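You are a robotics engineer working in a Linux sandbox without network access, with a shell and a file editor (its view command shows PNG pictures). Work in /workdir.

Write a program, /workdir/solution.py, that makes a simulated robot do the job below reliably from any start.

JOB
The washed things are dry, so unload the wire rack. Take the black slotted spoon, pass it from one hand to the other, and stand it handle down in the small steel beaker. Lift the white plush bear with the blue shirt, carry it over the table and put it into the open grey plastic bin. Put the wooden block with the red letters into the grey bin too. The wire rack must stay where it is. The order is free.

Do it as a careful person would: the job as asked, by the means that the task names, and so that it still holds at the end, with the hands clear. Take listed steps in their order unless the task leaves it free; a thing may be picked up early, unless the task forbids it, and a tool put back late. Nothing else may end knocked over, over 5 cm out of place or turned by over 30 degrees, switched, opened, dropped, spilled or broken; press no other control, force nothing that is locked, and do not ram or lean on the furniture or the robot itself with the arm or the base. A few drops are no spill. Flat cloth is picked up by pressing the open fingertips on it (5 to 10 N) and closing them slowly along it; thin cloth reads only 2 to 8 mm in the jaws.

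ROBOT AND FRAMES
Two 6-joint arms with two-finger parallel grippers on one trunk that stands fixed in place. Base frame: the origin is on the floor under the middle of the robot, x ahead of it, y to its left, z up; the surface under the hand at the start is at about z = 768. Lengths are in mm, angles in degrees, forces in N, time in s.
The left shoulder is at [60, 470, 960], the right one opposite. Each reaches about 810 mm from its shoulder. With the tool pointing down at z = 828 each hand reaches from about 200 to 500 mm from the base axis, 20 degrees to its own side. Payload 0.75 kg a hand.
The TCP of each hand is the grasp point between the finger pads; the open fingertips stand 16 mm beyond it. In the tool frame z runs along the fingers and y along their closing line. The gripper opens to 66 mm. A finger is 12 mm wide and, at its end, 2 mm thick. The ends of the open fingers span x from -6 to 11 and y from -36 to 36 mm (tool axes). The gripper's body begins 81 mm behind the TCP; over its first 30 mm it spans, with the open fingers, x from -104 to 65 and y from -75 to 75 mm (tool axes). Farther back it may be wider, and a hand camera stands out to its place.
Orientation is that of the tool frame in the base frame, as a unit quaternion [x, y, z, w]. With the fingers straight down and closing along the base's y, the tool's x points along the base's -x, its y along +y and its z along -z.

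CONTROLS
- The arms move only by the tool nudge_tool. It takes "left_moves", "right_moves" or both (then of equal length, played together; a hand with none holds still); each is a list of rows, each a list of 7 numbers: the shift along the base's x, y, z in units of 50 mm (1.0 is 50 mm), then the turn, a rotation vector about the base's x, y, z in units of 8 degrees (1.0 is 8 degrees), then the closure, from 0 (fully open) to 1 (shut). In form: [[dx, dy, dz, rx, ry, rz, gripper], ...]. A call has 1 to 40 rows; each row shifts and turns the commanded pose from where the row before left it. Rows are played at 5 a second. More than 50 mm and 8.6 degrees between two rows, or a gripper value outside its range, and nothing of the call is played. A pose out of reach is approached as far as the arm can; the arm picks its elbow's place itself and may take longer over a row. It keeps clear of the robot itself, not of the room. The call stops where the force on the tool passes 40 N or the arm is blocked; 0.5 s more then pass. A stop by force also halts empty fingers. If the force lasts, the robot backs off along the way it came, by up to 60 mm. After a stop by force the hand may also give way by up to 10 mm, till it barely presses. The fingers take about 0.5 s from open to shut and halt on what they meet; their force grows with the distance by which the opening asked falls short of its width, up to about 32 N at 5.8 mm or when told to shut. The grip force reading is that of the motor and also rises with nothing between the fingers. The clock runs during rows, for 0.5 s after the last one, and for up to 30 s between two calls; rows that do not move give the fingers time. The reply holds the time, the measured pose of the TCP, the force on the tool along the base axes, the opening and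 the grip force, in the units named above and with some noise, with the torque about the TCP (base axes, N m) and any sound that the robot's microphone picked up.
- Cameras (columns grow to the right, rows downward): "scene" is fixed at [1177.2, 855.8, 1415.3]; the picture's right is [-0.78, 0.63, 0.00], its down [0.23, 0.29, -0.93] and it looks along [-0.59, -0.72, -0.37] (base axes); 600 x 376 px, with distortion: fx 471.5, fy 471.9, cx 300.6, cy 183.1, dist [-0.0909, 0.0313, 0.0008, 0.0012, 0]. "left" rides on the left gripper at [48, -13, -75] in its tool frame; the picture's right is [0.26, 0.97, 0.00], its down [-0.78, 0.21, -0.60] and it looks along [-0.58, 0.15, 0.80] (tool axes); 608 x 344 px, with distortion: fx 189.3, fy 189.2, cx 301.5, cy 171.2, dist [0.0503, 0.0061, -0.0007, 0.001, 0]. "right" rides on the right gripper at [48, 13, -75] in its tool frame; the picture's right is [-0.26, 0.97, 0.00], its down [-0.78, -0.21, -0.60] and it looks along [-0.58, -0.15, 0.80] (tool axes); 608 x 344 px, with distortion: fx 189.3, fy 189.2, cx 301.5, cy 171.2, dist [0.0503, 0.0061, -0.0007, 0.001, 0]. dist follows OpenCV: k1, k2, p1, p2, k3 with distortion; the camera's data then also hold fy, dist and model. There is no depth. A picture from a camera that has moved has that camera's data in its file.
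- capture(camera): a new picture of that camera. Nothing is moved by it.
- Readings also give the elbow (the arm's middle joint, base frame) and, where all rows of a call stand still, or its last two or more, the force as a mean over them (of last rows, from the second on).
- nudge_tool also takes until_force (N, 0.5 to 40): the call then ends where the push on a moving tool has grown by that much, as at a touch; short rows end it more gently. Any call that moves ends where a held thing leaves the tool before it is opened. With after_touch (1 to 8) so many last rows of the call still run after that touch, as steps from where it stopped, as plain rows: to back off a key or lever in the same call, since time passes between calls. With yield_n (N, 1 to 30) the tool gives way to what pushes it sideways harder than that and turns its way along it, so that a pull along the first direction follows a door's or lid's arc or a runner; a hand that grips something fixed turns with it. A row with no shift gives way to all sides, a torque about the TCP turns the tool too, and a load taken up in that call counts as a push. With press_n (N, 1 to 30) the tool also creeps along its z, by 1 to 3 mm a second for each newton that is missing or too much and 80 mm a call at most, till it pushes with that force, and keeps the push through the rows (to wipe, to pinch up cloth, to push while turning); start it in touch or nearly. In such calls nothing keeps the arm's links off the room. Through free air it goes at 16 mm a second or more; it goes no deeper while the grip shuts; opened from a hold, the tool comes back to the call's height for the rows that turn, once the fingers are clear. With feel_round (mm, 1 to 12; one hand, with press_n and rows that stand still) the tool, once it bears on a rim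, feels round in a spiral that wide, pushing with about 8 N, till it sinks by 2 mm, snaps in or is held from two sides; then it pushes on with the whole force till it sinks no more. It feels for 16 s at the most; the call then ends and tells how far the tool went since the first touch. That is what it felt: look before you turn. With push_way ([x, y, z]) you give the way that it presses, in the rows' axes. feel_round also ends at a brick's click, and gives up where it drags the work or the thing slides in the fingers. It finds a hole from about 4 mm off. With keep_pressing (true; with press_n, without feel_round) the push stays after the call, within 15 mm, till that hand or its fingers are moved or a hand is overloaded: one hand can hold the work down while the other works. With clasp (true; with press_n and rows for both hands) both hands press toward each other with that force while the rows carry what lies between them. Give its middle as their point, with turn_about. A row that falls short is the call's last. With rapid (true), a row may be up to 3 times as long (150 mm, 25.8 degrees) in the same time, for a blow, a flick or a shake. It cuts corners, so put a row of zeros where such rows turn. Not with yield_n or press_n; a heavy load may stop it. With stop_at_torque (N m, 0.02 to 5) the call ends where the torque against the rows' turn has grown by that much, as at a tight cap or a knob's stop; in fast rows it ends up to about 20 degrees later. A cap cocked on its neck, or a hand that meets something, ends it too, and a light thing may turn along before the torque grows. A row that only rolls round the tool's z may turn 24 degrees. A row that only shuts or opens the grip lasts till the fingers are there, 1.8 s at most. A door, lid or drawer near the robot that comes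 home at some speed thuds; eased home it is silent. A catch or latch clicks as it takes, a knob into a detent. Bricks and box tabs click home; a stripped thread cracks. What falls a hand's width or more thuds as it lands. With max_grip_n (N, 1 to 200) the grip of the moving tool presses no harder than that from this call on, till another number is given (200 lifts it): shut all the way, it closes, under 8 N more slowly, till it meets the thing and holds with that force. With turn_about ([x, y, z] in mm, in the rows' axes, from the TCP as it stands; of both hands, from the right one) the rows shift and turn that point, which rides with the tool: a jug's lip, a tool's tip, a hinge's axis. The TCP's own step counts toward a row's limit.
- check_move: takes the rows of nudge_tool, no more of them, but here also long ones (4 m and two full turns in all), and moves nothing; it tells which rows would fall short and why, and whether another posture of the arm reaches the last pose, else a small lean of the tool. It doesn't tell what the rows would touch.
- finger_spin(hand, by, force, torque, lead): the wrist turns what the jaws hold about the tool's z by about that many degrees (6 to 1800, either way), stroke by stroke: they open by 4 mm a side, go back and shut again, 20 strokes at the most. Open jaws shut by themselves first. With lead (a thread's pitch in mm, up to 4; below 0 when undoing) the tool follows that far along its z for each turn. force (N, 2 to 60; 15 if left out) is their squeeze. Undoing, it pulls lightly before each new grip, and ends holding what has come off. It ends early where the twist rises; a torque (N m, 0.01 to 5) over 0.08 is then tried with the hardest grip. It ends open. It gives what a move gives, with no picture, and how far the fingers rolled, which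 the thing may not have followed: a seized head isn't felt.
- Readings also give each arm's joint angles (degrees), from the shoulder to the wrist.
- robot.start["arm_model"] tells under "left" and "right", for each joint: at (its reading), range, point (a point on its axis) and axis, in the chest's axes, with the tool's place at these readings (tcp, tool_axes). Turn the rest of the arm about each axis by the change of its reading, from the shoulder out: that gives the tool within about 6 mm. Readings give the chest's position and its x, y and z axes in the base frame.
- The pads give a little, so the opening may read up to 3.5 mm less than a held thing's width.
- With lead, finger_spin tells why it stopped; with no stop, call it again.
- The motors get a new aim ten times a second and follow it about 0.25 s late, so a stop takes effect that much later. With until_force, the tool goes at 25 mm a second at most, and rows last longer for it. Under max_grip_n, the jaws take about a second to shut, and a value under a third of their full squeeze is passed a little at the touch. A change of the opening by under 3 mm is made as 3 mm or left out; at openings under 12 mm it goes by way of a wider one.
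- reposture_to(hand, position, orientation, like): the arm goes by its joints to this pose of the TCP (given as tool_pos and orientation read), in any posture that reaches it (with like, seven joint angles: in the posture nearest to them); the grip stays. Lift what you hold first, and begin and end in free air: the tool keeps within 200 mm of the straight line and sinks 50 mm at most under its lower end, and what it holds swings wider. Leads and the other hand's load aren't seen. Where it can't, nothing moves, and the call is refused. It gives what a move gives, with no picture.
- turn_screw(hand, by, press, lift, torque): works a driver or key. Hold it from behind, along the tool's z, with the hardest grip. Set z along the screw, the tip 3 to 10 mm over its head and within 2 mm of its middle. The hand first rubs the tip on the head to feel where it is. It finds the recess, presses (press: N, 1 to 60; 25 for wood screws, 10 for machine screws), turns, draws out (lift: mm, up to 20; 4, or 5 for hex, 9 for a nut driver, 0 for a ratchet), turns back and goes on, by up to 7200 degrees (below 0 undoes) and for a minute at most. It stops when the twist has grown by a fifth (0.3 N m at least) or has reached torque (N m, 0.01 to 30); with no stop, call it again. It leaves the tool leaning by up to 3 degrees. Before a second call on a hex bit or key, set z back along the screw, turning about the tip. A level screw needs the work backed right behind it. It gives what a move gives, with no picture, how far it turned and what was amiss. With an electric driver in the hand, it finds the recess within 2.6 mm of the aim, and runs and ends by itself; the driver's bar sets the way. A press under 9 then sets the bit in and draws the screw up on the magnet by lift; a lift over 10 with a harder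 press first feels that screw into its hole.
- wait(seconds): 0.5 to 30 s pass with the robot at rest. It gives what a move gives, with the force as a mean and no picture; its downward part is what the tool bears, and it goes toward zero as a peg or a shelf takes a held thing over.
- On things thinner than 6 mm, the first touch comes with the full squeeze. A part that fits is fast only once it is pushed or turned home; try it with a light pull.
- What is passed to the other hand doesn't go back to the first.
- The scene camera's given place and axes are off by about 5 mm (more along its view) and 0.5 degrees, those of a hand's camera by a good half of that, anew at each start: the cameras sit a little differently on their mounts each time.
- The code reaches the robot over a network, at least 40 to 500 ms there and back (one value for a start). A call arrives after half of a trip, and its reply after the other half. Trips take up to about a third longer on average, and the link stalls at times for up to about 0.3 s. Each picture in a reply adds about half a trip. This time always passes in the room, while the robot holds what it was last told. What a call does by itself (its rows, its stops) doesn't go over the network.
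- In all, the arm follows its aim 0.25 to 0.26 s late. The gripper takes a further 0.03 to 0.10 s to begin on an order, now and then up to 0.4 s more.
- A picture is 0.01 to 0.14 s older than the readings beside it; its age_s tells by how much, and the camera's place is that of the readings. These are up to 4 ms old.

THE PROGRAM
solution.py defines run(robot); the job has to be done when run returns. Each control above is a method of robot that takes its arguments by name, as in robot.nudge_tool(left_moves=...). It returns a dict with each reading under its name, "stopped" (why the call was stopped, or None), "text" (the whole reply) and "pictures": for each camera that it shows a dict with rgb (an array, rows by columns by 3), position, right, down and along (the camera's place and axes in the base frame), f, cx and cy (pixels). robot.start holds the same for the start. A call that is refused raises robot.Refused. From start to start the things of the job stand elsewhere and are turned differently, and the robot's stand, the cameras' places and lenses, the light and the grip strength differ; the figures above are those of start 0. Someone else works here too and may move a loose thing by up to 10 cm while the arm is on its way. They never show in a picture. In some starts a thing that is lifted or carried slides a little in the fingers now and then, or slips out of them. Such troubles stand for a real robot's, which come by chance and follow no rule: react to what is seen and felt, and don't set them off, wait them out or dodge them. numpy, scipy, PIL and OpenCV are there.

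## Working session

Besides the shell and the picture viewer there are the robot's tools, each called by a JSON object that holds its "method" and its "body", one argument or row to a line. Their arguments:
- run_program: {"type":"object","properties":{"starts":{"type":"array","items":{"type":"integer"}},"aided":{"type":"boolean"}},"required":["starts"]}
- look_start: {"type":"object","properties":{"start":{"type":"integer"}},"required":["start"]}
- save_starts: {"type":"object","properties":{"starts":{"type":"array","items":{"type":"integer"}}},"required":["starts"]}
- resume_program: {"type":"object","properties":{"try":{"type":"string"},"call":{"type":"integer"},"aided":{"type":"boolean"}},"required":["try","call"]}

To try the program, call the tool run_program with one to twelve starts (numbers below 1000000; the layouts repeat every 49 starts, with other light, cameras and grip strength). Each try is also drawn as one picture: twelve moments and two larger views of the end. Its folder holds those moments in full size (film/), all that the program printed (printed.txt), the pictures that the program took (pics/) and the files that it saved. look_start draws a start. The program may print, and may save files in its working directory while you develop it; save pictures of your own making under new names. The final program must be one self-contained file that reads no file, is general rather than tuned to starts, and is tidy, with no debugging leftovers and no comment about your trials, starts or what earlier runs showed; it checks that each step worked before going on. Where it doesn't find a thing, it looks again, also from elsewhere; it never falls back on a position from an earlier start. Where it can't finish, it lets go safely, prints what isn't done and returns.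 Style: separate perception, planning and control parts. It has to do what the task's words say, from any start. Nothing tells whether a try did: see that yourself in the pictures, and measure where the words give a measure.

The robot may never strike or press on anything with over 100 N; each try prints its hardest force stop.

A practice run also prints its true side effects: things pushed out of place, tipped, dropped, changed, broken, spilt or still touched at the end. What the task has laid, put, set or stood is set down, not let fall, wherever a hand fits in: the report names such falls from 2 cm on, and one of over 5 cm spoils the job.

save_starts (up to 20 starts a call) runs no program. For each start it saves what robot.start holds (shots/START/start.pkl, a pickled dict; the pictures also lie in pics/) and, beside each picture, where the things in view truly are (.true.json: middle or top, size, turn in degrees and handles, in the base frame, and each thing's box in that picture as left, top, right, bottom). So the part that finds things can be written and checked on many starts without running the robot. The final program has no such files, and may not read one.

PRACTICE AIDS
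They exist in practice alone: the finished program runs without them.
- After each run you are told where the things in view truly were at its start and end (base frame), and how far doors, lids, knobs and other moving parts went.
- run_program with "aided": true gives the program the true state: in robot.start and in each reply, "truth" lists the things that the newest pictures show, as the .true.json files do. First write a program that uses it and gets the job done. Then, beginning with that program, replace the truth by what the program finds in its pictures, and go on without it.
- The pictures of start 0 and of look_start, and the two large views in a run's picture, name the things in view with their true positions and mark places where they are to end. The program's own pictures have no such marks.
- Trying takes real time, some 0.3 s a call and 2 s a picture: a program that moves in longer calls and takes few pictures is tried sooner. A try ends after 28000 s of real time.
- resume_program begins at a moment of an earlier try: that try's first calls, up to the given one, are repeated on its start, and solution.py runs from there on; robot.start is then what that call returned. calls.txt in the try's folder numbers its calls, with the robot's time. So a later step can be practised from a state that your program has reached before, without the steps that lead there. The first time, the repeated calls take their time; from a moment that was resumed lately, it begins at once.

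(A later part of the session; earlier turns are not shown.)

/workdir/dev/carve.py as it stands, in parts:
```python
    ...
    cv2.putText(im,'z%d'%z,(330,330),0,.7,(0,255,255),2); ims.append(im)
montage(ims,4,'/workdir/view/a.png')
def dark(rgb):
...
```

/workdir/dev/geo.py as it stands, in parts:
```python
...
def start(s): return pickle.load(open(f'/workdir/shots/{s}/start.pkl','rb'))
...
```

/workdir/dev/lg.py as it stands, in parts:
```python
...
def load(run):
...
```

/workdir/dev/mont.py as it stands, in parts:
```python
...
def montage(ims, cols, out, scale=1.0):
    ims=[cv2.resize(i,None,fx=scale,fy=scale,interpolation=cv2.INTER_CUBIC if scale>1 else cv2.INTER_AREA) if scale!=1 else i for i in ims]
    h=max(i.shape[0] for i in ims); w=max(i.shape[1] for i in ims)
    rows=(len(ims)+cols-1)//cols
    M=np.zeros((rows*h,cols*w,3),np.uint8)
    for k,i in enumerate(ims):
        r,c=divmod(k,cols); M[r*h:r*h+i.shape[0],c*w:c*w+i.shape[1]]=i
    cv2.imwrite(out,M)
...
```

```bash
cd /workdir && cat src/20_view.py
```

```text
# ---------------------------------------------------------------- perception: pictures

def sample(image, uv):
    """Bilinear lookup at pixel places; zero outside the image."""
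    uv = np.asarray(uv, np.float32)
    count = uv.size // 2
    padded = np.full((-(-count // 1024) * 1024 + 1024, 2), -9, np.float32)
    padded[:count] = np.clip(uv.reshape(-1, 2), -9, 9999)
    values = cv2.remap(image, padded.reshape(-1, 1024, 2), None, cv2.INTER_LINEAR)
    return values.reshape(-1, *image.shape[2:])[:count].reshape(uv.shape[:-1] + image.shape[2:])


def blur(image, sigma):
    return cv2.GaussianBlur(np.asarray(image, np.float32), (0, 0), sigma)


def disc(size):
    return cv2.getStructuringElement(cv2.MORPH_ELLIPSE, (size, size))


def ridges(image, sigma):
    """Scaled second derivatives, from which ridge_strength reads bright lines of any direction."""
    smooth = blur(image, sigma)
    parts = [cv2.Sobel(smooth, cv2.CV_32F, *order) for order in ((2, 0), (1, 1), (0, 2))]
    return np.stack(parts, -1) * np.float32(-sigma ** 2 / 4)


def ridge_strength(ridge, normal):
    nx, ny = normal[..., 0], normal[..., 1]
    return ridge[..., 0] * nx * nx + 2 * ridge[..., 1] * nx * ny + ridge[..., 2] * ny * ny


class View:
    """A picture with its camera's pose, and with the pixels marked that the hands hide."""

    def __init__(self, picture, pose=None):
        self.rgb = np.asarray(picture["rgb"], np.uint8)
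        self.focal = np.array([picture["f"], picture.get("fy", picture["f"])], float)
        self.centre = np.array([picture["cx"], picture["cy"]], float)
        self.dist = np.array(picture.get("dist", np.zeros(5)), float)
        axes = np.array([picture[key] for key in ("right", "down", "along")], float).T
        self.pose = pose or Pose(picture["position"], Rotation.from_matrix(axes).as_matrix())
        self.clear = np.ones(self.rgb.shape[:2], np.float32)

    def project(self, points, pose=None):
        """Pixel places of points; those beside or behind the camera land far outside the picture."""
        local = (pose or self.pose).local(points)
        depth = np.maximum(local[..., 2], np.hypot(local[..., 0], local[..., 1]) / 3 + 1e-6)
        x, y = local[..., 0] / depth, local[..., 1] / depth
        k1, k2, p1, p2, k3 = self.dist
        r2 = x * x + y * y
        radial = 1 + r2 * (k1 + r2 * (k2 + r2 * k3))
        bent = np.stack([x * radial + 2 * p1 * x * y + p2 * (r2 + 2 * x * x),
                         y * radial + p1 * (r2 + 2 * y * y) + 2 * p2 * x * y], -1)
        return bent * self.focal + self.centre

    def ray(self, uv):
        plain = (np.asarray(uv, float) - self.centre) / self.focal
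        plain = cv2.undistortPoints(plain.reshape(-1, 1, 2), np.eye(3), self.dist).reshape(-1, 2)
        return unit(np.c_[plain, np.ones(len(plain))] @ self.pose.R.T).reshape(np.shape(uv)[:-1] + (3,))

    def on_level(self, uv, z):
        """Where the pixels' rays reach the height z."""
        ray = self.ray(uv)
        return self.pose.p + ray * (z - self.pose.p[2]) / np.minimum(ray[..., 2:], -1e-3)

    def hide(self, corners, margin):
        """Mark a convex body as hiding what lies behind it."""
        share = np.linspace(0, 1, 9)[:, None, None, None]
        points = (corners[:, None] * share + corners[None] * (1 - share)).reshape(-1, 3)
        points = points[self.pose.local(points)[:, 2] > 5]
        if len(points) > 2:
            hull = cv2.convexHull(np.clip(self.project(points), -3000, 3000).astype(np.int32))
            cv2.fillConvexPoly(self.clear, hull, 0)
            cv2.polylines(self.clear, [hull], True, 0, 2 * margin + 1)

    def sees(self, points):
        return sample(self.clear, self.project(points)) > 0.99

    @cached_property
    def log_rgb(self):
        return np.log(blur(self.rgb, 0.7) + 12)

    @cached_property
    def wiry(self):
        """How much greyer than its surroundings a thin thing is."""
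        grey = self.log_rgb[..., 2] - self.log_rgb[..., 0]
        return np.minimum(cv2.morphologyEx(grey, cv2.MORPH_TOPHAT, disc(13)), 0.5)


# ---------------------------------------------------------------- perception: the rack as a landmark

class RackFit:
    """A camera's pose, found by laying the rack's wires over its picture."""

    def __init__(self, view, rack, pivot, spread, search):
        self.view, self.pivot, self.prior = view, pivot, np.diag(np.asarray(spread, float) ** -2)
        self.points, self.tangents = rack.apply(RACK_POINTS), RACK_TANGENTS @ rack.R.T
        self.ridges = {sigma: ridges(view.wiry, sigma) for sigma in (1.5, 2.5)}
        guesses = [np.zeros(6)] + (self.rough_turns() if search else [])
        self.score, self.seen, twist, information = max(map(self.refine, guesses), key=lambda fit: fit[0])
        self.pose = view.pose.twisted(twist, pivot)
        lever = np.eye(6)
        lever[3:, :3] = np.radians(np.cross(np.eye(3), self.pose.p - pivot)).T
        self.covariance = lever @ np.linalg.inv(information) @ lever.T
        self.good = self.score > (max(80, 0.42 * self.seen) if search else max(35, 0.3 * self.seen))

    def place(self, twist, points):
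        return self.view.project(points, self.view.pose.twisted(twist, self.pivot))

    def wires(self, twist):
        """Which points are in view, their pixels, and the normals of the wires there."""
        uv = self.place(twist, self.points)
        along = unit(self.place(twist, self.points + self.tangents) - uv)
        seen = np.flatnonzero(sample(self.view.clear, uv) > 0.99)
        return seen, uv[seen], along[seen, ::-1] * [-1, 1]

    def rough_turns(self):
        seen, uv, normal = (part[::2] for part in self.wires(np.zeros(6)))
        slopes = np.stack([self.place(step, self.points[seen]) - uv for step in np.eye(6)[:3]])
        turns = grid(*[np.arange(-11, 11.1)] * 3)
        ridge = sample(ridges(self.view.wiry, 3.0) * self.view.clear[..., None], uv + np.tensordot(turns, slopes, 1))
        score = np.clip(ridge_strength(ridge, normal), 0, 0.05).sum(1)
        return [np.r_[best, 0, 0, 0] for best in peaks(turns, score, apart=2.5, count=4)]

    def refine(self, twist):
        for span, sigma in ((8, 2.5), (6, 2.5), (5, 1.5), (4, 1.5), (3, 1.5), (2.5, 1.5), (2.5, 1.5)):
            seen, uv, normal = self.wires(twist)
            offsets = np.arange(-span, span + 0.01, 0.25)
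            strength = ridge_strength(sample(self.ridges[sigma], uv[:, None] + offsets[:, None] * normal[:, None]),
                                      normal[:, None])
            best = (strength * np.exp(-0.5 * (offsets / span) ** 2)).argmax(1)
            peak = strength[np.arange(len(seen)), best]
            weight = np.minimum(peak / 0.06, 1) * (peak > 0.015) * (abs(offsets[best]) < span)
            target, points = uv + offsets[best, None] * normal, self.points[seen]
            for _ in range(2):
                miss, *moved = (((self.place(twist + step, points) - target) * normal).sum(1)
                                for step in np.r_[np.zeros((1, 6)), 0.1 * np.eye(6)])
                slope = (np.array(moved) - miss) / 0.1
                trust = weight / (1 + (4 * miss / span) ** 2)
                information = (slope * trust) @ slope.T + self.prior
                twist = twist - np.linalg.solve(information, slope @ (trust * miss) + self.prior @ twist)
        return (weight * np.exp(-miss ** 2 / 2)).sum(), len(seen), twist, information


def peaks(places, scores, apart, count):
    """The best-scoring places that differ by more than apart in some coordinate."""
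    found = []
    for index in np.argsort(-scores)[:2000]:
        if all((abs(places[index] - other) > apart).any() for other in found):
            found.append(places[index])
            if len(found) == count:
                break
    return found


def rack_candidates(view):
    """Likely poses of the rack, from a search over the table in front of the robot."""
    cell, low, size, border = 3.0, np.array([-100.0, -750.0]), (370, 500), 75
    places = low + cell * np.moveaxis(np.indices(size), 0, -1)
    levels = {}
    for height in (5, 108):
        uv = view.project(np.dstack([places, np.full(size, TABLE + height)]))
        levels[height] = ridges(sample(view.wiry * view.clear, uv).T, 1.8).transpose(1, 0, 2)
    level = abs(RACK_TANGENTS[:, 2]) < 0.1
    poses, scores = [], []
    for yaw in np.arange(-90, 90, 3.0):
        R, total, strengths = turn(yaw * UP), 0, {}
        for point, tangent in zip(RACK_POINTS[level][::2], RACK_TANGENTS[level][::2]):
            kind = (5 if point[2] < 50 else 108, abs(tangent[0]) > 0.5)
            if kind not in strengths:
                strengths[kind] = np.clip(ridge_strength(levels[kind[0]], R[:, int(kind[1])]), 0, 0.05)
            i, j = border + np.round((R @ point)[:2] / cell).astype(int)
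            total = total + strengths[kind][i:i + size[0] - 2 * border, j:j + size[1] - 2 * border]
        i, j = np.unravel_index(total.argmax(), total.shape)
        poses.append([*places[i + border, j + border], yaw])
        scores.append(total.max())
    best = peaks(np.array(poses), np.array(scores), apart=np.array([15, 15, 8]), count=3)
    return [Pose([x, y, TABLE], turn(yaw * UP)) for x, y, yaw in best]


def find_rack(view):
    """The rack's pose and the pose that the view then has, or None."""
    fits = [(RackFit(view, rack, view.pose.p, [1.5] * 3 + [30] * 3, search=False), rack)
            for rack in rack_candidates(view)]
    fit, rack = max(fits, key=lambda pair: pair[0].score)
    if fit.score < 0.22 * fit.seen or fit.score < 60:
        return None
    # A camera's place and bearing are known better than where its rays meet the table.
    back = view.pose.minus(fit.pose) * [0, 0, 1, 1, 1, 0]
    return rack.twisted(back, fit.pose.p), fit.pose.twisted(back)


def fingertip_corners(view, outline):
    """The two corners of a dark fingertip that is expected near this outline, or None."""
    expected = view.project(outline)
    inside, edges = expected.mean(0), []
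    for a, b, count in zip(expected[:-1], expected[1:], (20, 6, 20)):
        normal = unit(b - a)[::-1] * [-1, 1]
        share = (np.arange(count)[:, None] + 1.5) / (count + 2)
        edges.append((a + share * (b - a), normal * np.sign(normal @ (a - inside))))
    red = blur(view.rgb[..., 0], 0.6)
    capped, shifts = np.minimum(red, 130), grid(*[np.arange(-16, 17)] * 2)[:, None]
    contrast = sum((sample(capped, uv + shifts + 2 * n) - sample(capped, uv + shifts - 2 * n)).sum(1) for uv, n in edges)
    lines = []
    for uv, normal in edges:
        across = uv[:, None] + shifts[contrast.argmax()] + np.arange(-4, 4.01, 0.1)[:, None] * normal
        rise = sample(red, across + 0.7 * normal) - sample(red, across - 0.7 * normal)
        sharp = rise.max(1) > 15
        if sharp.mean() < 0.7:
            return None
        found = across[np.arange(len(uv)), rise.argmax(1)][sharp].astype(np.float32)
        dx, dy, x, y = cv2.fitLine(found, cv2.DIST_HUBER, 0.3, 0.01, 0.01).ravel()
        lines.append(np.cross([x, y, 1], [dx, dy, 0]))
    corners = np.cross(lines[:2], lines[1:])
    corners = corners[:, :2] / (corners[:, 2:] + 1e-12)
    return corners if norm(np.diff(corners - expected[1:3], axis=0)) < 3 else None


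class Calibration:
    """A Kalman filter for how the hands and their cameras truly lie, given the readings."""

    BASE = [0.3, 0.3, 1.5, 12, 12, 3]
    JOINTS, SAG, FOOT, MOUNT = [1.5, 1.5, 1.5, 3, 3, 3], [0.7], [0.4] * 3 + [2.5] * 3, [0.35] * 3 + [3] * 3
    PLAY = np.diag([0.25] * 3 + [1.0] * 3) ** 2

    def __init__(self, arms):
        self.arms = arms
        spread = np.array(self.BASE + 2 * (self.JOINTS + self.SAG + self.FOOT + self.MOUNT))
        self.state, self.covariance = np.zeros(len(spread)), np.diag(spread ** 2)

    def parts(self, side, state=None):
        """The transform of the arm's foot, its joint offsets, its sag, and its camera's mount."""
        state = self.state if state is None else state
        joints, sag, foot, mount = np.split(state[6:].reshape(2, -1)[SIDES.index(side)], [6, 7, 13])
        foot = Pose().twisted(foot, self.arms[side].shoulder).twisted(state[:6], np.array([400, 0, TABLE]))
        return foot, joints, sag[0], camera_mount(side).twisted(mount)

    def offsets(self, side, pose, joints, sag):
        return joints + sag * (norm(flat(pose.p - self.arms[side].shoulder)) / 250 - 2) * np.eye(6)[1]

    def true(self, side, read, state=None):
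        arm, (foot, joints, sag, _) = self.arms[side], self.parts(side, state)
        return foot @ arm.forward(arm.inverse(read) + self.offsets(side, read, joints, sag))

    def reading(self, side, true):
        """The reading at which the hand truly has this pose."""
        arm, (foot, joints, sag, _) = self.arms[side], self.parts(side)
        pose = foot.inv() @ true
        return arm.forward(arm.inverse(pose) - self.offsets(side, pose, joints, sag))

    def mount(self, side, state=None):
        return self.parts(side, state)[3]

    def camera(self, side, read, state=None):
        return self.true(side, read, state) @ self.mount(side, state)

    def slope(self, function, state):
        here = function(state)
        return here, np.array([function(state + 0.05 * step) - here for step in np.eye(len(state))]).T / 0.05

    def doubt(self, side, read):
        """How many degrees the camera's axes may still be off."""
        expected = self.camera(side, read)
        _, slope = self.slope(lambda state: self.camera(side, read, state).minus(expected)[:3], self.state)
        return float(np.sqrt(np.trace(slope @ self.covariance @ slope.T)))

    def update(self, miss, noise):
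        """Take in a measurement, given as a function of the state that should be zero; False if it is absurd."""
        state = self.state
        for _ in range(2):
            here, slope = self.slope(miss, state)
            surprise, spread = slope @ (state - self.state) - here, slope @ self.covariance @ slope.T + noise
            gain = self.covariance @ slope.T @ np.linalg.inv(spread)
            state = self.state + gain @ surprise
        if surprise @ np.linalg.solve(spread, surprise) > 60:
            return False
        self.state, self.covariance = state, self.covariance - gain @ slope @ self.covariance
        return True

    def learn_mount(self, side, view, width):
        """Learn the camera's mount from where the fingertips show."""
        for sign in (-1, 1):
            outline = fingertip_outline(sign, width)
            corners = fingertip_corners(view, view.pose.apply(self.mount(side).local(outline)))
            if corners is not None:
                self.update(lambda state: (view.project(outline[1:3], self.mount(side, state)) - corners).ravel(),
                            0.8 ** 2 * np.eye(4))

    def learn_pose(self, side, read, view, rack):
        """Fit a hand's picture to the rack, correct the view's pose and learn from it."""
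        rough = self.doubt(side, read) > 1.2
        spread = [5] * 3 + [15] * 3 if rough else [1] * 3 + [4] * 3
        fit = RackFit(view, rack, self.true(side, read).p, spread, search=rough)
        if fit.good and self.update(lambda state: self.camera(side, read, state).minus(fit.pose),
                                    fit.covariance + self.PLAY):
            view.pose = fit.pose
            return True
        return False
```

```bash
cd /workdir && cat src/40_control.py dev/build.sh dev/logwrap.py dev/lg.py dev/geo.py dev/ex2.py dev/mont.py
```

```text
# ---------------------------------------------------------------- control

FAST, SLOW = (32.0, 6.5), (10.0, 3.0)  # mm and degrees a row


class Blocked(Exception):
    """A move was stopped by a touch."""


class Hand:
    """One arm and its gripper, moved in true poses."""

    def __init__(self, body, side):
        self.body, self.side = body, side
        self.closure = OPEN
        self.note(body.robot.start)
        self.aim = self.read

    def note(self, reply):
        self.read = Pose(reply[self.side + "_tool_pos"], Rotation.from_quat(reply[self.side + "_orientation"]).as_matrix())
        self.width = reply[self.side + "_width"]
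        self.force = np.array(reply[self.side + "_wrist_force"])

    @property
    def pose(self):
        return self.body.calibration.true(self.side, self.read)

    def play(self, aims, pace, rest=1, **options):
        """Send the commanded pose through these aims; tells why it stopped early, or None."""
        rows, last = [], self.aim
        for aim in aims:
            twist = aim.minus(last)
            count = max(1, int(np.ceil(max(norm(twist[3:]) / pace[0], norm(twist[:3]) / pace[1]))))
            rows += [np.r_[twist[3:] / 50, twist[:3] / 8] / count] * count
            last = aim
        rows = [[*map(float, row), self.closure] for row in rows + [np.zeros(6)] * rest]
        self.aim, stopped = last, None
        while rows and not stopped:
            reply = self.body.robot.nudge_tool(**{self.side + "_moves": rows[:40]}, **options)
            self.body.note(reply)
            rows, stopped = rows[40:], reply["stopped"]
        lag = self.aim.minus(self.read)
        if stopped or norm(lag[3:]) > 28 or norm(lag[:3]) > 8:
            self.aim = self.read
        return stopped

    def go(self, *poses, pace=FAST):
        """Move through true poses, ending within the joints' lag of the last."""
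        return self.play([self.body.calibration.reading(self.side, pose) for pose in poses], pace)

    def creep(self, pose, pace=SLOW):
        """A short move that keeps up the lead which the command has over the joints."""
        return self.play([self.aim.twisted(self.body.calibration.reading(self.side, pose).minus(self.read))], pace)

    def settle(self, pose, within=1.5, tries=4):
        for _ in range(tries):
            miss = pose.minus(self.pose)
            if norm(miss[3:]) < within and norm(miss[:3]) < within:
                break
            self.creep(pose)

    def grip(self, closure, **options):
        self.closure = closure
        return self.play([], SLOW, rest=3, **options)


class Body:
    """The robot: both hands, the cameras, and the calibration that ties them to the rack."""

    def __init__(self, robot):
        self.robot, self.rack = robot, None
        self.arms = {side: Kinematics(robot.start, side) for side in SIDES}
        self.calibration = Calibration(self.arms)
        self.hands = {side: Hand(self, side) for side in SIDES}

    def note(self, reply):
        for hand in self.hands.values():
            hand.note(reply)

    def look(self, side, picture=None):
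        """A view from a hand's camera, with as true a pose as can be had."""
        hand, calibration = self.hands[side], self.calibration
        view = View(picture or self.robot.capture(camera=side)["pictures"][side], calibration.camera(side, hand.read))
        if hand.width > 60:
            calibration.learn_mount(side, view, hand.width)
            view.pose = calibration.camera(side, hand.read)
        for sign in (-1, 1):
            view.hide(hand.pose.apply(finger_corners(sign, hand.width)), 3)
        view.fitted = calibration.learn_pose(side, hand.read, view, self.rack)
        return view
#!/bin/bash
# build.sh [extra files...] : joins src/*.py (and extras) into solution.py
cd /workdir; cat src/[0-9]*.py "$@" > solution.py; cat src/[0-9]*.py > dev/core.py


# ---- development only: record the run
import pickle as _pickle, time as _time
np.set_printoptions(precision=1, suppress=True, linewidth=200)
VIEWS = []
class _Rec:
    def __init__(s, r):
        s._r = r; s.start = r.start; s.Refused = r.Refused; s.log = [('start', {}, dict(r.start))]
    def __getattr__(s, name):
        def call(**kw):
            rep = getattr(s._r, name)(**kw); s.log.append((name, kw, dict(rep)))
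            if rep.get('stopped'): print('  [%d] stopped:' % (len(s.log) - 1), rep['stopped'])
            for l in rep.get('text', '').split('\n'):
                if ':' in l and l.split(':')[0].split('_')[0].split()[0] not in ('t', 'left', 'right', 'chest', 'stops') or (':' not in l and l not in ('taken', '')):
                    print('  [%d] text:' % (len(s.log) - 1), l)
            return rep
        return call
_look = Body.look
def _look2(self, side, *a, **k):
    v = _look(self, side, *a, **k)
    VIEWS.append(dict(n=len(self.robot.log) - 1, side=side, pose=(v.pose.p, v.pose.R), fitted=getattr(v, 'fitted', None), rack=(self.rack.p, self.rack.R) if self.rack is not None else None,
                      hands={h: (x.pose.p, x.pose.R, x.width) for h, x in self.hands.items()}, clear=np.packbits(v.clear > .5)))
    return v
Body.look = _look2
_run = run
def run(robot):
    rec = _Rec(robot)
    try: _run(rec)
    finally: _pickle.dump((rec.log, VIEWS), open('log.pkl', 'wb'))
import sys,pickle,glob,time; sys.path.insert(0,'/workdir/dev')
from core import *
from mont import montage
np.set_printoptions(precision=1,suppress=True,linewidth=200)
def load(run):
    if not run.startswith('/'): run='/workdir/runs/'+run
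    log,V=pickle.load(open(run+'/log.pkl','rb'))[:2]; out=[]
    for d in V:
        rep=log[d['n']][2]
        if d['side'] not in rep.get('pictures',{}): rep=log[0][2]
        v=View(rep['pictures'][d['side']],Pose(*d['pose'])); v.side=d['side']; v.n=d['n']; v.fitted=d['fitted']
        v.rack=Pose(*d['rack']) if d['rack'] else None; v.hands={h:(Pose(p,R),w) for h,(p,R,w) in d['hands'].items()}
        v.clear=np.unpackbits(d['clear'])[:v.clear.size].reshape(v.clear.shape).astype(np.float32); v.truth=rep.get('truth'); out.append(v)
    return log,out
def gridimg(M,A,B,sc=3,step=20,label=''):
    im=cv2.resize((np.clip(M,0,1)*255).astype(np.uint8),None,fx=sc,fy=sc,interpolation=cv2.INTER_LINEAR)
    if im.ndim==2: im=cv2.cvtColor(im,8)
    for a in range(int(np.ceil(A[0]/step))*step,int(A[-1]),step):
        r=int(((a-A[0])/(A[1]-A[0])+.5)*sc); cv2.line(im,(0,r),(2000,r),(0,110,0),1); cv2.putText(im,str(a),(0,r),0,.35,(0,255,255))
    for b in range(int(np.ceil(B[0]/step))*step,int(B[-1]),step):
        r=int(((b-B[0])/(B[1]-B[0])+.5)*sc); cv2.line(im,(r,0),(r,2000),(0,110,0),1); cv2.putText(im,str(b),(r,10),0,.35,(0,255,255))
    cv2.putText(im,label,(im.shape[1]-70,im.shape[0]-8),0,.7,(0,255,255),2); return im
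import json,pickle,glob,numpy as np,cv2
from scipy.spatial.transform import Rotation as Rot
np.set_printoptions(precision=2, suppress=True, linewidth=200)
class Cam:
    def __init__(s,p):
        s.t=np.array(p['position'],float); R=np.array([p['right'],p['down'],p['along']],float).T
        u,_,v=np.linalg.svd(R); s.R=u@v
        s.fx=p['f']; s.fy=p['fy']; s.cx=p['cx']; s.cy=p['cy']; s.d=np.array(p['dist'],float); s.rgb=p.get('rgb')
    def moved(s,rv,dt):
        import copy
        c=copy.copy(s); c.R=Rot.from_rotvec(rv,degrees=True).as_matrix()@s.R; c.t=s.t+dt; return c
    def proj(s,P):
        q=(np.asarray(P,float)-s.t)@s.R
        z=np.maximum(q[...,2],1e-3); x=q[...,0]/z; y=q[...,1]/z
        r2=x*x+y*y; k1,k2,p1,p2,k3=s.d; f=1+k1*r2+k2*r2*r2
        return np.stack([s.fx*(x*f+2*p1*x*y+p2*(r2+2*x*x))+s.cx, s.fy*(y*f+p1*(r2+2*y*y)+2*p2*x*y)+s.cy],-1)
    def rays(s,uv):
        uv=np.asarray(uv,float); K=np.array([[s.fx,0,s.cx],[0,s.fy,s.cy],[0,0,1]])
        n=cv2.undistortPointsIter(uv.reshape(-1,1,2),K,s.d,None,None,(3,30,1e-6)).reshape(-1,2)
        d=np.c_[n,np.ones(len(n))]@s.R.T
        return (d/np.linalg.norm(d,axis=1,keepdims=True)).reshape(uv.shape[:-1]+(3,))
    def onz(s,uv,z):
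        d=s.rays(uv); return s.t+d*((z-s.t[2])/d[...,2:3])
def truth(s):
    T={}
    for c in ['scene','left','right']:
        for t in json.load(open(f'/workdir/shots/{s}/pics/000_{c}.true.json'))['things']:
            if 'centre' in t: T[t['name']]=t
    return T
def start(s): return pickle.load(open(f'/workdir/shots/{s}/start.pkl','rb'))
def boxpts(t):
    s=np.array(t['size'])/2; g=np.array([[a,b,c] for a in(-1,1) for b in(-1,1) for c in(-1,1)])*s
    return Rot.from_euler('z',t['yaw'],degrees=True).apply(g)+t['centre']

def lookpose(T,D,R,h,a=16):
    c=camera_mount(h).p; a=np.radians(a)
    ray=np.array([-np.sin(a),-0.07*np.sign(c[1]),np.cos(a)])
    return Pose(np.array(T)-R@(c+D*ray),R)
def run(robot):
    b=Body(robot); L,R=b.hands['left'],b.hands['right']
    b.rack,_=find_rack(View(robot.start['pictures']['scene'])); rk=b.rack
    for h in SIDES: print(h,b.look(h,robot.start['pictures'][h]).fitted)
    def see(H,pose,settle=False):
        st=b.arms[H.side].stretch(pose); q=b.arms[H.side].inverse(pose)
        if st>597 or abs(q[5])>170 or q[4]<12: print('skip',st,q); return
        H.go(pose); e=H.pose.minus(pose)
        if settle: H.settle(pose)
        c0=b.calibration.camera(H.side,H.read); v=b.look(H.side)
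        print(H.side,q,'err',e,H.pose.minus(pose),'fit',v.fitted,v.pose.minus(c0))
    see(L,lookpose(rk.apply([0,60,0]),320,hand_axes(-45,25),'left'))
    see(L,lookpose(rk.apply([0,60,0]),320,hand_axes(-90,30),'left'))
    see(L,lookpose(rk.apply([-60,60,0]),300,hand_axes(0,15),'left'))
    L.go(Pose([330,330,1050],hand_axes()))
    B=rk.apply([75,-40,30])
    for yaw,lean,roll,D in [(0,10,0,260),(45,10,0,230),(90,10,0,230),(135,0,0,230),(170,-10,0,230),(180,0,0,220),(180,10,0,210),(150,10,0,220),(90,-10,0,220),(20,-10,0,220),(-45,0,0,230),(-90,0,0,230),(-90,-15,0,220)]:
        p=lookpose(B,D,hand_axes(yaw,lean,roll),'right')
        if yaw==-45: R.go(Pose(p.p,hand_axes(20,0)))
        see(R,p,True)
    R.go(Pose([400,-200,1000],hand_axes(0)))
    R.go(Pose([330,-200,1050],hand_axes(45,10)))
    L.go(Pose([400,130,960],hand_axes(-45,0)))
    G=L.pose.apply([0,0,-50])
    see(R,lookpose(G,290,hand_axes(90,62),'right',10))
    for yaw in (-75,-105,-135,-165,-195,None,-15,15,45,75,105):
        if yaw is None: L.go(Pose([400,130,960],hand_axes(-100,0)),Pose([400,130,960],hand_axes(-45,0))); continue
        L.go(Pose([400,130,960],hand_axes(yaw,0))); b.look('right')
    L.grip(SHUT); b.look('right'); b.look('left'); L.grip(0.5); b.look('left')
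    print(L.width)
import sys, cv2, numpy as np
def montage(ims, cols, out, scale=1.0):
    ims=[cv2.resize(i,None,fx=scale,fy=scale,interpolation=cv2.INTER_CUBIC if scale>1 else cv2.INTER_AREA) if scale!=1 else i for i in ims]
    h=max(i.shape[0] for i in ims); w=max(i.shape[1] for i in ims)
    rows=(len(ims)+cols-1)//cols
    M=np.zeros((rows*h,cols*w,3),np.uint8)
    for k,i in enumerate(ims):
        r,c=divmod(k,cols); M[r*h:r*h+i.shape[0],c*w:c*w+i.shape[1]]=i
    cv2.imwrite(out,M)
if __name__=='__main__':
    out=sys.argv[1]; cols=int(sys.argv[2]); scale=float(sys.argv[3])
    ims=[]
    for f in sys.argv[4:]:
        i=cv2.imread(f); cv2.putText(i,'/'.join(f.split('/')[-3:]),(3,12),0,0.4,(0,255,255),1); ims.append(i)
    montage(ims,cols,out,scale)
```

View /workdir/start0/pics/000_scene.png

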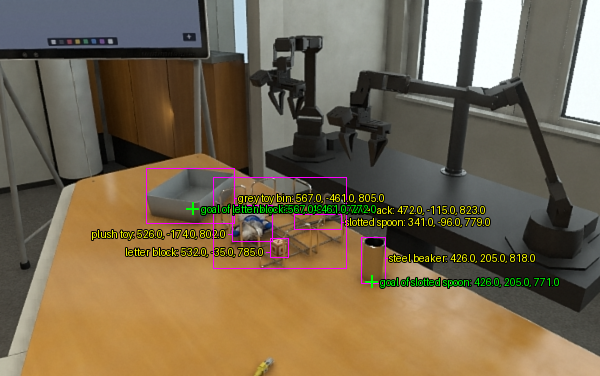

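```bash
cd /workdir && ls runs/* | head -40; python - <<'E'
import sys; sys.path.insert(0,'dev')
from lg import *
log,V=load('006_start36')
ims=[]
for v in V[:16]:
    im=cv2.cvtColor(v.rgb,4).copy(); cv2.putText(im,str(v.n)+v.side,(3,14),0,.5,(0,255,255)); ims.append(im)
montage(ims[1:13],3,'view/a.png')
E
cat shots/36/pics/000_scene.true.json
```

```text
runs/004_start0:
calls.txt
film
film.png
log.pkl
pics
printed.txt
solution.py

runs/005_start1:
calls.txt
film
film.png
log.pkl
pics
printed.txt
solution.py

runs/005_start9:
calls.txt
film
film.png
log.pkl
pics
printed.txt
solution.py

runs/006_start36:
calls.txt
film
film.png
log.pkl
pics
printed.txt
solution.py
{"time_s": 0.0, "things": [{"name": "slotted spoon", "centre": [291.0, -96.0, 779.0], "size": [41.0, 12.0, 208.0], "yaw": -84.0, "tilt": 99, "foot_top_z": [758.0, 801.0], "box": [253, 201, 320, 215]}, {"name": "steel beaker", "top": [495.0, 259.0, 771.0], "size": [32.0, 32.0], "yaw": 121.0}, {"name": "plush toy", "centre": [476.0, -174.0, 802.0], "corners": [[544.0, -117.0, 808.0], [502.0, -87.0, 811.0], [409.0, -213.0, 811.0], [469.0, -251.0, 791.0]], "top_z": 840.0, "box": [187, 185, 231, 225]}, {"name": "letter block", "centre": [482.0, -35.0, 785.0], "size": [34.0, 34.0, 34.0], "yaw": -90.0, "tilt": 0, "foot_top_z": [768.0, 802.0], "box": [219, 224, 238, 245]}, {"name": "wire rack", "centre": [422.0, -115.0, 823.0], "size": [327.0, 292.0, 112.0], "yaw": -91.0, "tilt": 0, "foot_top_z": [767.0, 879.0], "box": [169, 156, 312, 259]}, {"name": "steel beaker", "centre": [495.0, 259.0, 818.0], "size": [52.0, 51.0, 100.0], "yaw": 121.0, "tilt": 0, "foot_top_z": [768.0, 868.0], "box": [265, 264, 296, 329]}]}
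```

View /workdir/view/a.png

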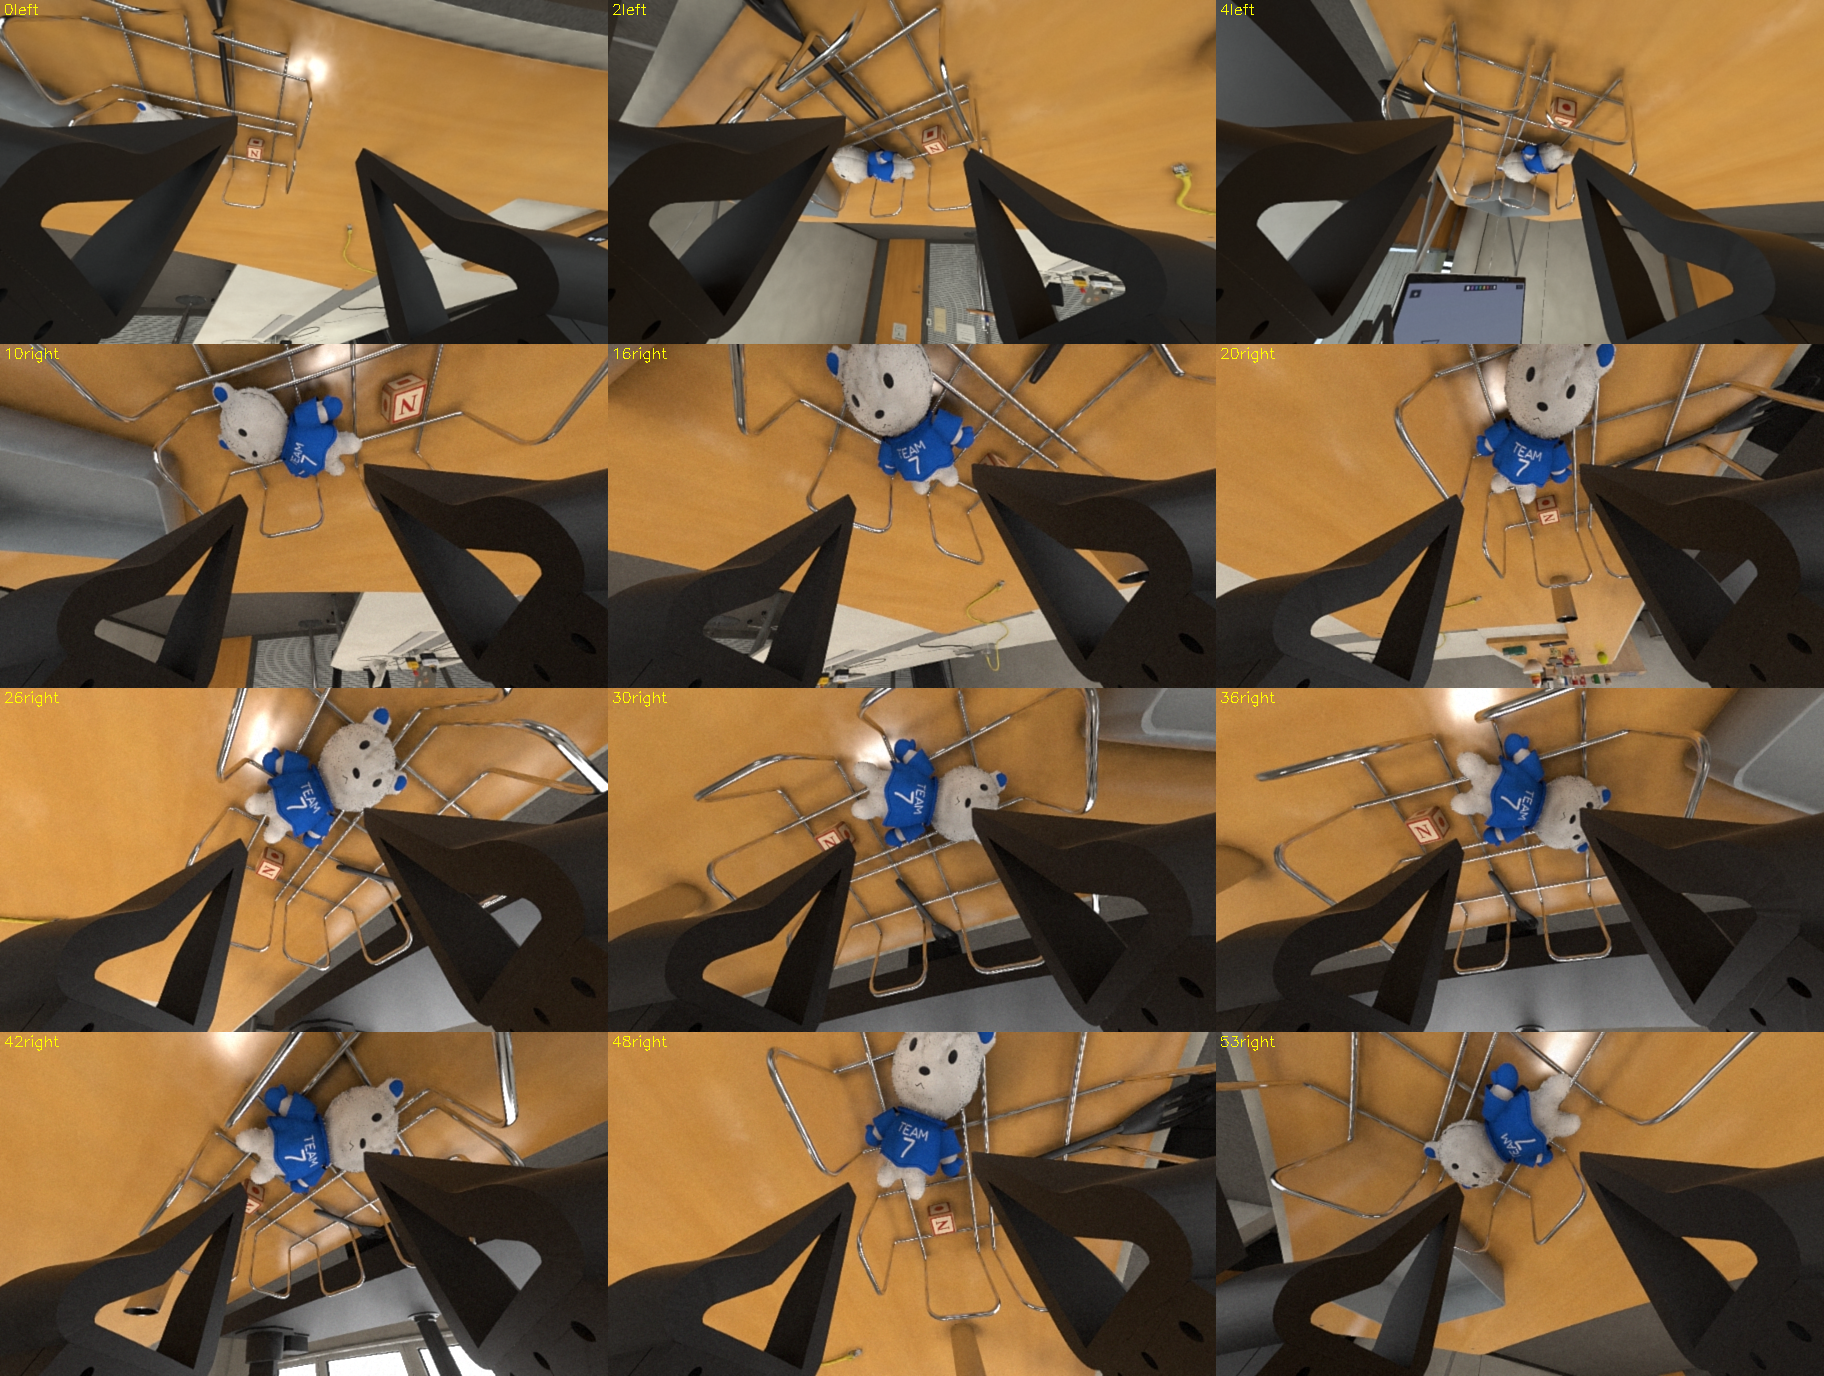

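```bash
cd /workdir && python - <<'E'
import sys; sys.path.insert(0,'dev')
from geo import *
s=start(0); print(s['arm_model']['left']); print(s['text'][:1500])
from lg import *
log,V=load('006_start36')
for n,kw,rep in log[1:8]:
    if n=='nudge_tool': print(rep['right_joint angles'],rep['left_joint angles'])
print(log[1][2]['text'])
E
cat dev/carve.py; cat runs/006_start36/printed.txt | head -40
```

```text
{'at': [53.95, 26.92, 0.0, 57.8, -0.04, 96.08, 53.94], 'range': [[-175.0, 175.0], [-104.0, 70.0], [0.0, 0.0], [2.0, 178.0], [-175.0, 175.0], [-105.0, 126.0], [-175.0, 175.0]], 'point': [[60.0, 470.0, -48.0], [60.0, 470.0, 0.0], [60.0, 470.0, 0.0], [171.2, 317.3, 240.5], [288.3, 156.2, 258.9], [346.9, 75.7, 268.1], [346.1, 77.0, 163.4]], 'axis': [[0.0, 0.0, -1.0], [0.8085, 0.5884, 0.0], [0.0, 0.0, 0.0], [0.8085, 0.5884, 0.0], [-0.5859, 0.8051, -0.092], [0.8085, 0.5885, 0.0007], [0.0077, -0.0118, 0.9999]], 'slides': [False, False, False, False, False, False, False], 'tcp': [345.5, 78.1, 68.4], 'tool_axes': [[-1.0, -0.0007, 0.0069], [-0.0007, 0.9999, 0.0118], [-0.0069, 0.0118, -0.9999]]}
t: 0.0
left_tool_pos: [345.5, 77.9, 1028.5]
left_orientation: [0.0, 1.0, 0.006, -0.003]
left_wrist_force: [0.3, -1.1, 0.9]
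left_torque: [0.03, -0.02, 0.02]
left_width: 65.9
left_grip_force: 0.0
left_joint angles: [54.0, 26.9, 0.0, 57.8, 0.0, 96.1, 53.9]
left_elbow: [171.1, 316.9, 1201.1]
right_tool_pos: [335.2, -250.7, 1082.2]
right_orientation: [-0.001, 1.0, -0.004, -0.003]
right_wrist_force: [-0.2, 0.5, -0.5]
right_torque: [0.04, 0.0, -0.01]
right_width: 65.9
right_grip_force: 0.1
right_joint angles: [38.6, -0.9, 0.0, 86.9, -0.1, 94.6, 38.5]
right_elbow: [102.8, -436.0, 1261.0]
chest position: [0.1, -0.2, 959.7]
chest axes: [[1.0, -0.0002, 0.0], [0.0002, 1.0, 0.0], [0.0, 0.0, 1.0]]
[49.3, 1.3, 0.0, 81.2, 0.1, 98.1, 49.3] [60.2, 17.0, 0.0, 91.4, -4.4, 50.3, 22.5]
[49.3, 1.3, 0.0, 81.2, 0.1, 98.1, 49.3] [35.4, 21.0, 0.0, 87.4, 33.8, 58.5, -64.2]
[49.3, 1.3, 0.0, 81.2, 0.1, 98.1, 49.3] [23.3, -10.2, 0.0, 103.4, 4.9, 88.3, 26.7]
[42.6, 23.6, 0.0, 76.2, -7.3, 74.2, 41.2] [23.3, -10.3, 0.0, 103.4, 4.9, 88.3, 26.7]
[42.5, 24.7, 0.0, 74.3, -7.8, 74.2, 40.7] [23.3, -10.3, 0.0, 103.4, 4.9, 88.3, 26.7]
t: 3.3
left_tool_pos: [319.9, 40.3, 949.1]
left_orientation: [0.335, 0.923, -0.097, 0.161]
left_wrist_force: [10.1, -18.4, 0.8]
left_torque: [0.34, 0.25, 0.08]
left_width: 66.0
left_grip_force: 0.0
left_joint angles: [60.2, 17.0, 0.0, 91.4, -4.4, 50.3, 22.5]
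left_elbow: [132.3, 345.1, 1229.9]
right_tool_pos: [295.5, -195.4, 1098.1]
right_orientation: [0.0, 1.0, -0.003, -0.004]
right_wrist_force: [0.5, 1.3, 1.6]
right_torque: [-0.06, -0.07, -0.06]
right_width: 66.0
right_grip_force: 0.1
right_joint angles: [49.3, 1.3, 0.0, 81.2, 0.1, 98.1, 49.3]
right_elbow: [102.9, -420.0, 1259.1]
left joints allow a turn about the tool's z of: [190.0, -150.0]
chest position: [-0.1, -0.0, 960.1]
chest axes: [[1.0, 0.0, 0.0], [0.0, 1.0, 0.0], [0.0, 0.0, 1.0]]
import sys; sys.path.insert(0,'/workdir/dev')
from rackfit import *
from mont import montage
F=pickle.load(open('/workdir/dev/fits.pkl','rb'))
def carve(X,Y,Z,test,minv=8):
    G=np.stack(np.meshgrid(X,Y,Z,indexing='ij'),-1).reshape(-1,3); yes=np.zeros(len(G)); n=np.zeros(len(G))
    for f in F:
        h=f[1]; c=about(Cam(f[2]),f[5],np.array(f[3][h+'_tool_pos'])); P=G+[f[4][0],f[4][1],768]
        uv=c.proj(P).round().astype(int); ok=((P-c.t)@c.R[:,2]>30)&(uv>=0).all(1)&(uv<[608,344]).all(1)
        ok[ok]=~finger_mask(h)[uv[ok,1],uv[ok,0]]; m=test(c.rgb); n+=ok; yes[ok]+=m[uv[ok,1],uv[ok,0]]
    return (yes/np.maximum(n,minv)).reshape(len(X),len(Y),len(Z))
def bear(rgb):
    f=rgb.astype(np.float32)+8; return (f[...,2]/f[...,0]>0.66)
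def blue(rgb):
    f=rgb.astype(np.float32)+8; return (f[...,2]/f[...,0]>1.5)
X=np.arange(-30,141,1.5);Y=np.arange(-160,51,1.5);Z=np.arange(0,81,2.)
A=carve(X,Y,Z,bear); B=carve(X,Y,Z,blue); np.save('/workdir/dev/bear.npy',A)
ims=[]
for z in [10,18,26,34,42,50,58,66]:
    k=list(Z).index(z); a=np.clip((A[:,:,k]-.7)/.3,0,1); b=B[:,:,k]
    im=cv2.resize((np.stack([a,a*(1-b),a*(1-b)],-1)*255).astype(np.uint8),None,fx=3,fy=3,interpolation=cv2.INTER_LINEAR)
    for x in range(-20,141,20): cv2.line(im,(0,int((x+30)*2)),(999,int((x+30)*2)),(0,90,0),1); cv2.putText(im,str(x),(0,int((x+30)*2)),0,.35,(0,255,255))
    for y in range(-140,51,20): cv2.line(im,(int((y+160)*2),0),(int((y+160)*2),999),(0,90,0),1); cv2.putText(im,str(y),(int((y+160)*2),10),0,.35,(0,255,255))
    cv2.putText(im,'z%d'%z,(330,330),0,.7,(0,255,255),2); ims.append(im)
montage(ims,4,'/workdir/view/a.png')
def dark(rgb):
    f=rgb.astype(np.float32); return f[...,0]<75
X=np.arange(-250,-10,1.);Y=np.arange(-25,55,1.);Z=np.arange(-5,40,1.)
A=carve(X,Y,Z,dark,4); np.save('/workdir/dev/spoon.npy',A)
for x in range(-245,-15,10):
    s=A[list(X).index(x)]; m=s>max(.6,s.max()*.85)
    if m.any(): j,k=np.nonzero(m); print(x,round(s.max(),2),'y',Y[j].min(),Y[j].max(),Y[j].mean().round(1),'z',Z[k].min(),Z[k].max(),Z[k].mean().round(1))
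right True
left True
left [-62.2  60.7  76.9   9.4  50.1 -21.7] err [ 1.3  1.4 -0.4 -3.1  0.8 -9.9] [  1.6   1.   -0.4  -3.9   1.2 -10.3] fit True [ 0.5 -0.4 -0.  -1.2 -0.  -0.6]
left [-38.6  56.1  73.9 -28.2  55.8  64. ] err [-0.   1.6 -0.6 -4.6  4.4  2.4] [-0.1  1.6 -0.7 -4.9  5.3  1.1] fit True [-0.2 -0.   0.1 -0.3  0.9 -2.2]
skip 601.1407723305705 [-73.1  26.3  14.3  14.5  97.3 -70.6]
right [41.3 55.8 65.4 -6.9 72.9 42.9] err [-0.1  0.5 -0.1 -6.7 -3.1 -1.2] [ 0.1 -0.3  0.1 -0.1  0.2 -1.8] fit True [ 0.3 -0.7 -0.1 -2.  -0.  -3.2]
right [ 33.3  56.2  71.3   2.2  65.1 -12.4] err [-0.   1.4  0.1 -2.3  0.2 -7.3] [ 0.4 -0.1 -0.3  0.3 -0.5  1.2] fit True [ 0.  -0.3 -0.5 -0.7  0.   1.1]
right [ 27.6  49.6  60.6   9.2  74.5 -64.5] err [ 0.2  1.5  0.1 -4.4 -2.1 -0.1] [-0.4 -0.   0.   1.9  0.2 -0.3] fit True [-0.1  0.4  0.   3.   0.8  0.2]
right [  33.    40.    42.4    0.    87.5 -102. ] err [-0.3  2.  -0.4 -1.7 -2.7 -1.2] [-0.4  0.4  0.3 -0.4  0.5 -1.8] fit True [-0.1 -0.1  0.3  2.4  0.3  1.9]
right [  38.    48.1   57.    -7.7   74.5 -130.4] err [ -2.4   3.1  -0.6  -1.2  -2.3 -17.7] [ 0.   0.2  0.3  0.7  0.5 -0.2] fit True [ 0.4  0.3 -0.1  2.5 -1.3 -2.7]
right [  33.7   37.3   39.4    0.    87.9 -146.3] err [-1.5  1.3  0.  -4.1 -1.2 -1.1] [-0.3  0.2  0.2  0.8 -1.2 -0.8] fit True [-0.1  0.3  0.1  2.9  0.7 -0.8]
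skip 609.8089180807573 [  30.8   15.     0.     5.6  113.5 -147.3]
  [39] stopped: stopped in row 3 (right hand): the force on the tool passed its limit at 40 N (the readings are from after the stop); the commanded pose is now the measured one
  [39] text: stops so far: 1, the hardest at 40 N
  [39] text: stopped in row 3 (right hand): the force on the tool passed its limit at 40 N (the readings are from after the stop); the commanded pose is now the measured one
  [40] text: stops so far: 1, the hardest at 40 N
  [41] text: stops so far: 1, the hardest at 40 N
right [  28.1   29.4   26.2    8.6   98.4 -121.1] err [-0.9  1.6  0.5 -2.  -1.6 -0.5] [-0.4  0.5  0.2  0.3 -0.6 -5.5] fit True [-0.6 -0.2  0.4  1.   1.   2.3]
  [43] text: stops so far: 1, the hardest at 40 N
  [44] text: stops so far: 1, the hardest at 40 N
  [45] text: stops so far: 1, the hardest at 40 N
  [46] text: stops so far: 1, the hardest at 40 N
  [47] text: stops so far: 1, the hardest at 40 N
right [ 38.7  31.8  29.9  -7.9  98.1 -52. ] err [-1.5 -0.2  0.7  0.5 -1.1  4.9] [ 0.   0.1  0.3 -0.3 -0.3  2.6] fit True [-0.1  0.1 -0.1 -0.6  0.1  0.6]
skip 604.2486655601089 [ 33.7  20.6   8.4   2.5 111.9  14.5]
  [49] text: stops so far: 1, the hardest at 40 N
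  [50] text: stops so far: 1, the hardest at 40 N
  [51] text: stops so far: 1, the hardest at 40 N
  [52] text: stops so far: 1, the hardest at 40 N
right [36.3 39.8 42.1  0.  87.7 81.3] err [ -1.9   3.6   0.7   0.1   1.  -12.9] [ 0.1  0.2 -0.4  0.9 -0.4 -0.1] fit True [ 0.2 -0.2  0.  -0.5  0.   0.7]
  [54] text: stops so far: 1, the hardest at 40 N
  [55] text: stops so far: 1, the hardest at 40 N
  [56] text: stops so far: 1, the hardest at 40 N
  [57] text: stops so far: 1, the hardest at 40 N
  [58] text: stops so far: 1, the hardest at 40 N
right [ 35.8  36.6  36.4   0.   90.2 125.8] err [ 0.1  1.9  0.6 -1.2  0.9  5.9] [ 0.2 -0.5  0.1  0.   1.3  3.2] fit True [ 0.   0.1 -0.   0.7  0.8 -0.1]
  [60] text: stops so far: 1, the hardest at 40 N
  [61] text: stops so far: 1, the hardest at 40 N
  [62] text: stops so far: 1, the hardest at 40 N
right [ 27.4  48.2  60.1  14.   71.6 113.7] err [ -0.7   3.5   0.5   0.    0.5 -10.1] [ 0.1 -0.2 -0.1 -0.3  0.5 -0.3] fit True [ 0.5  0.   0.4  0.  -1.5 -1.6]
```

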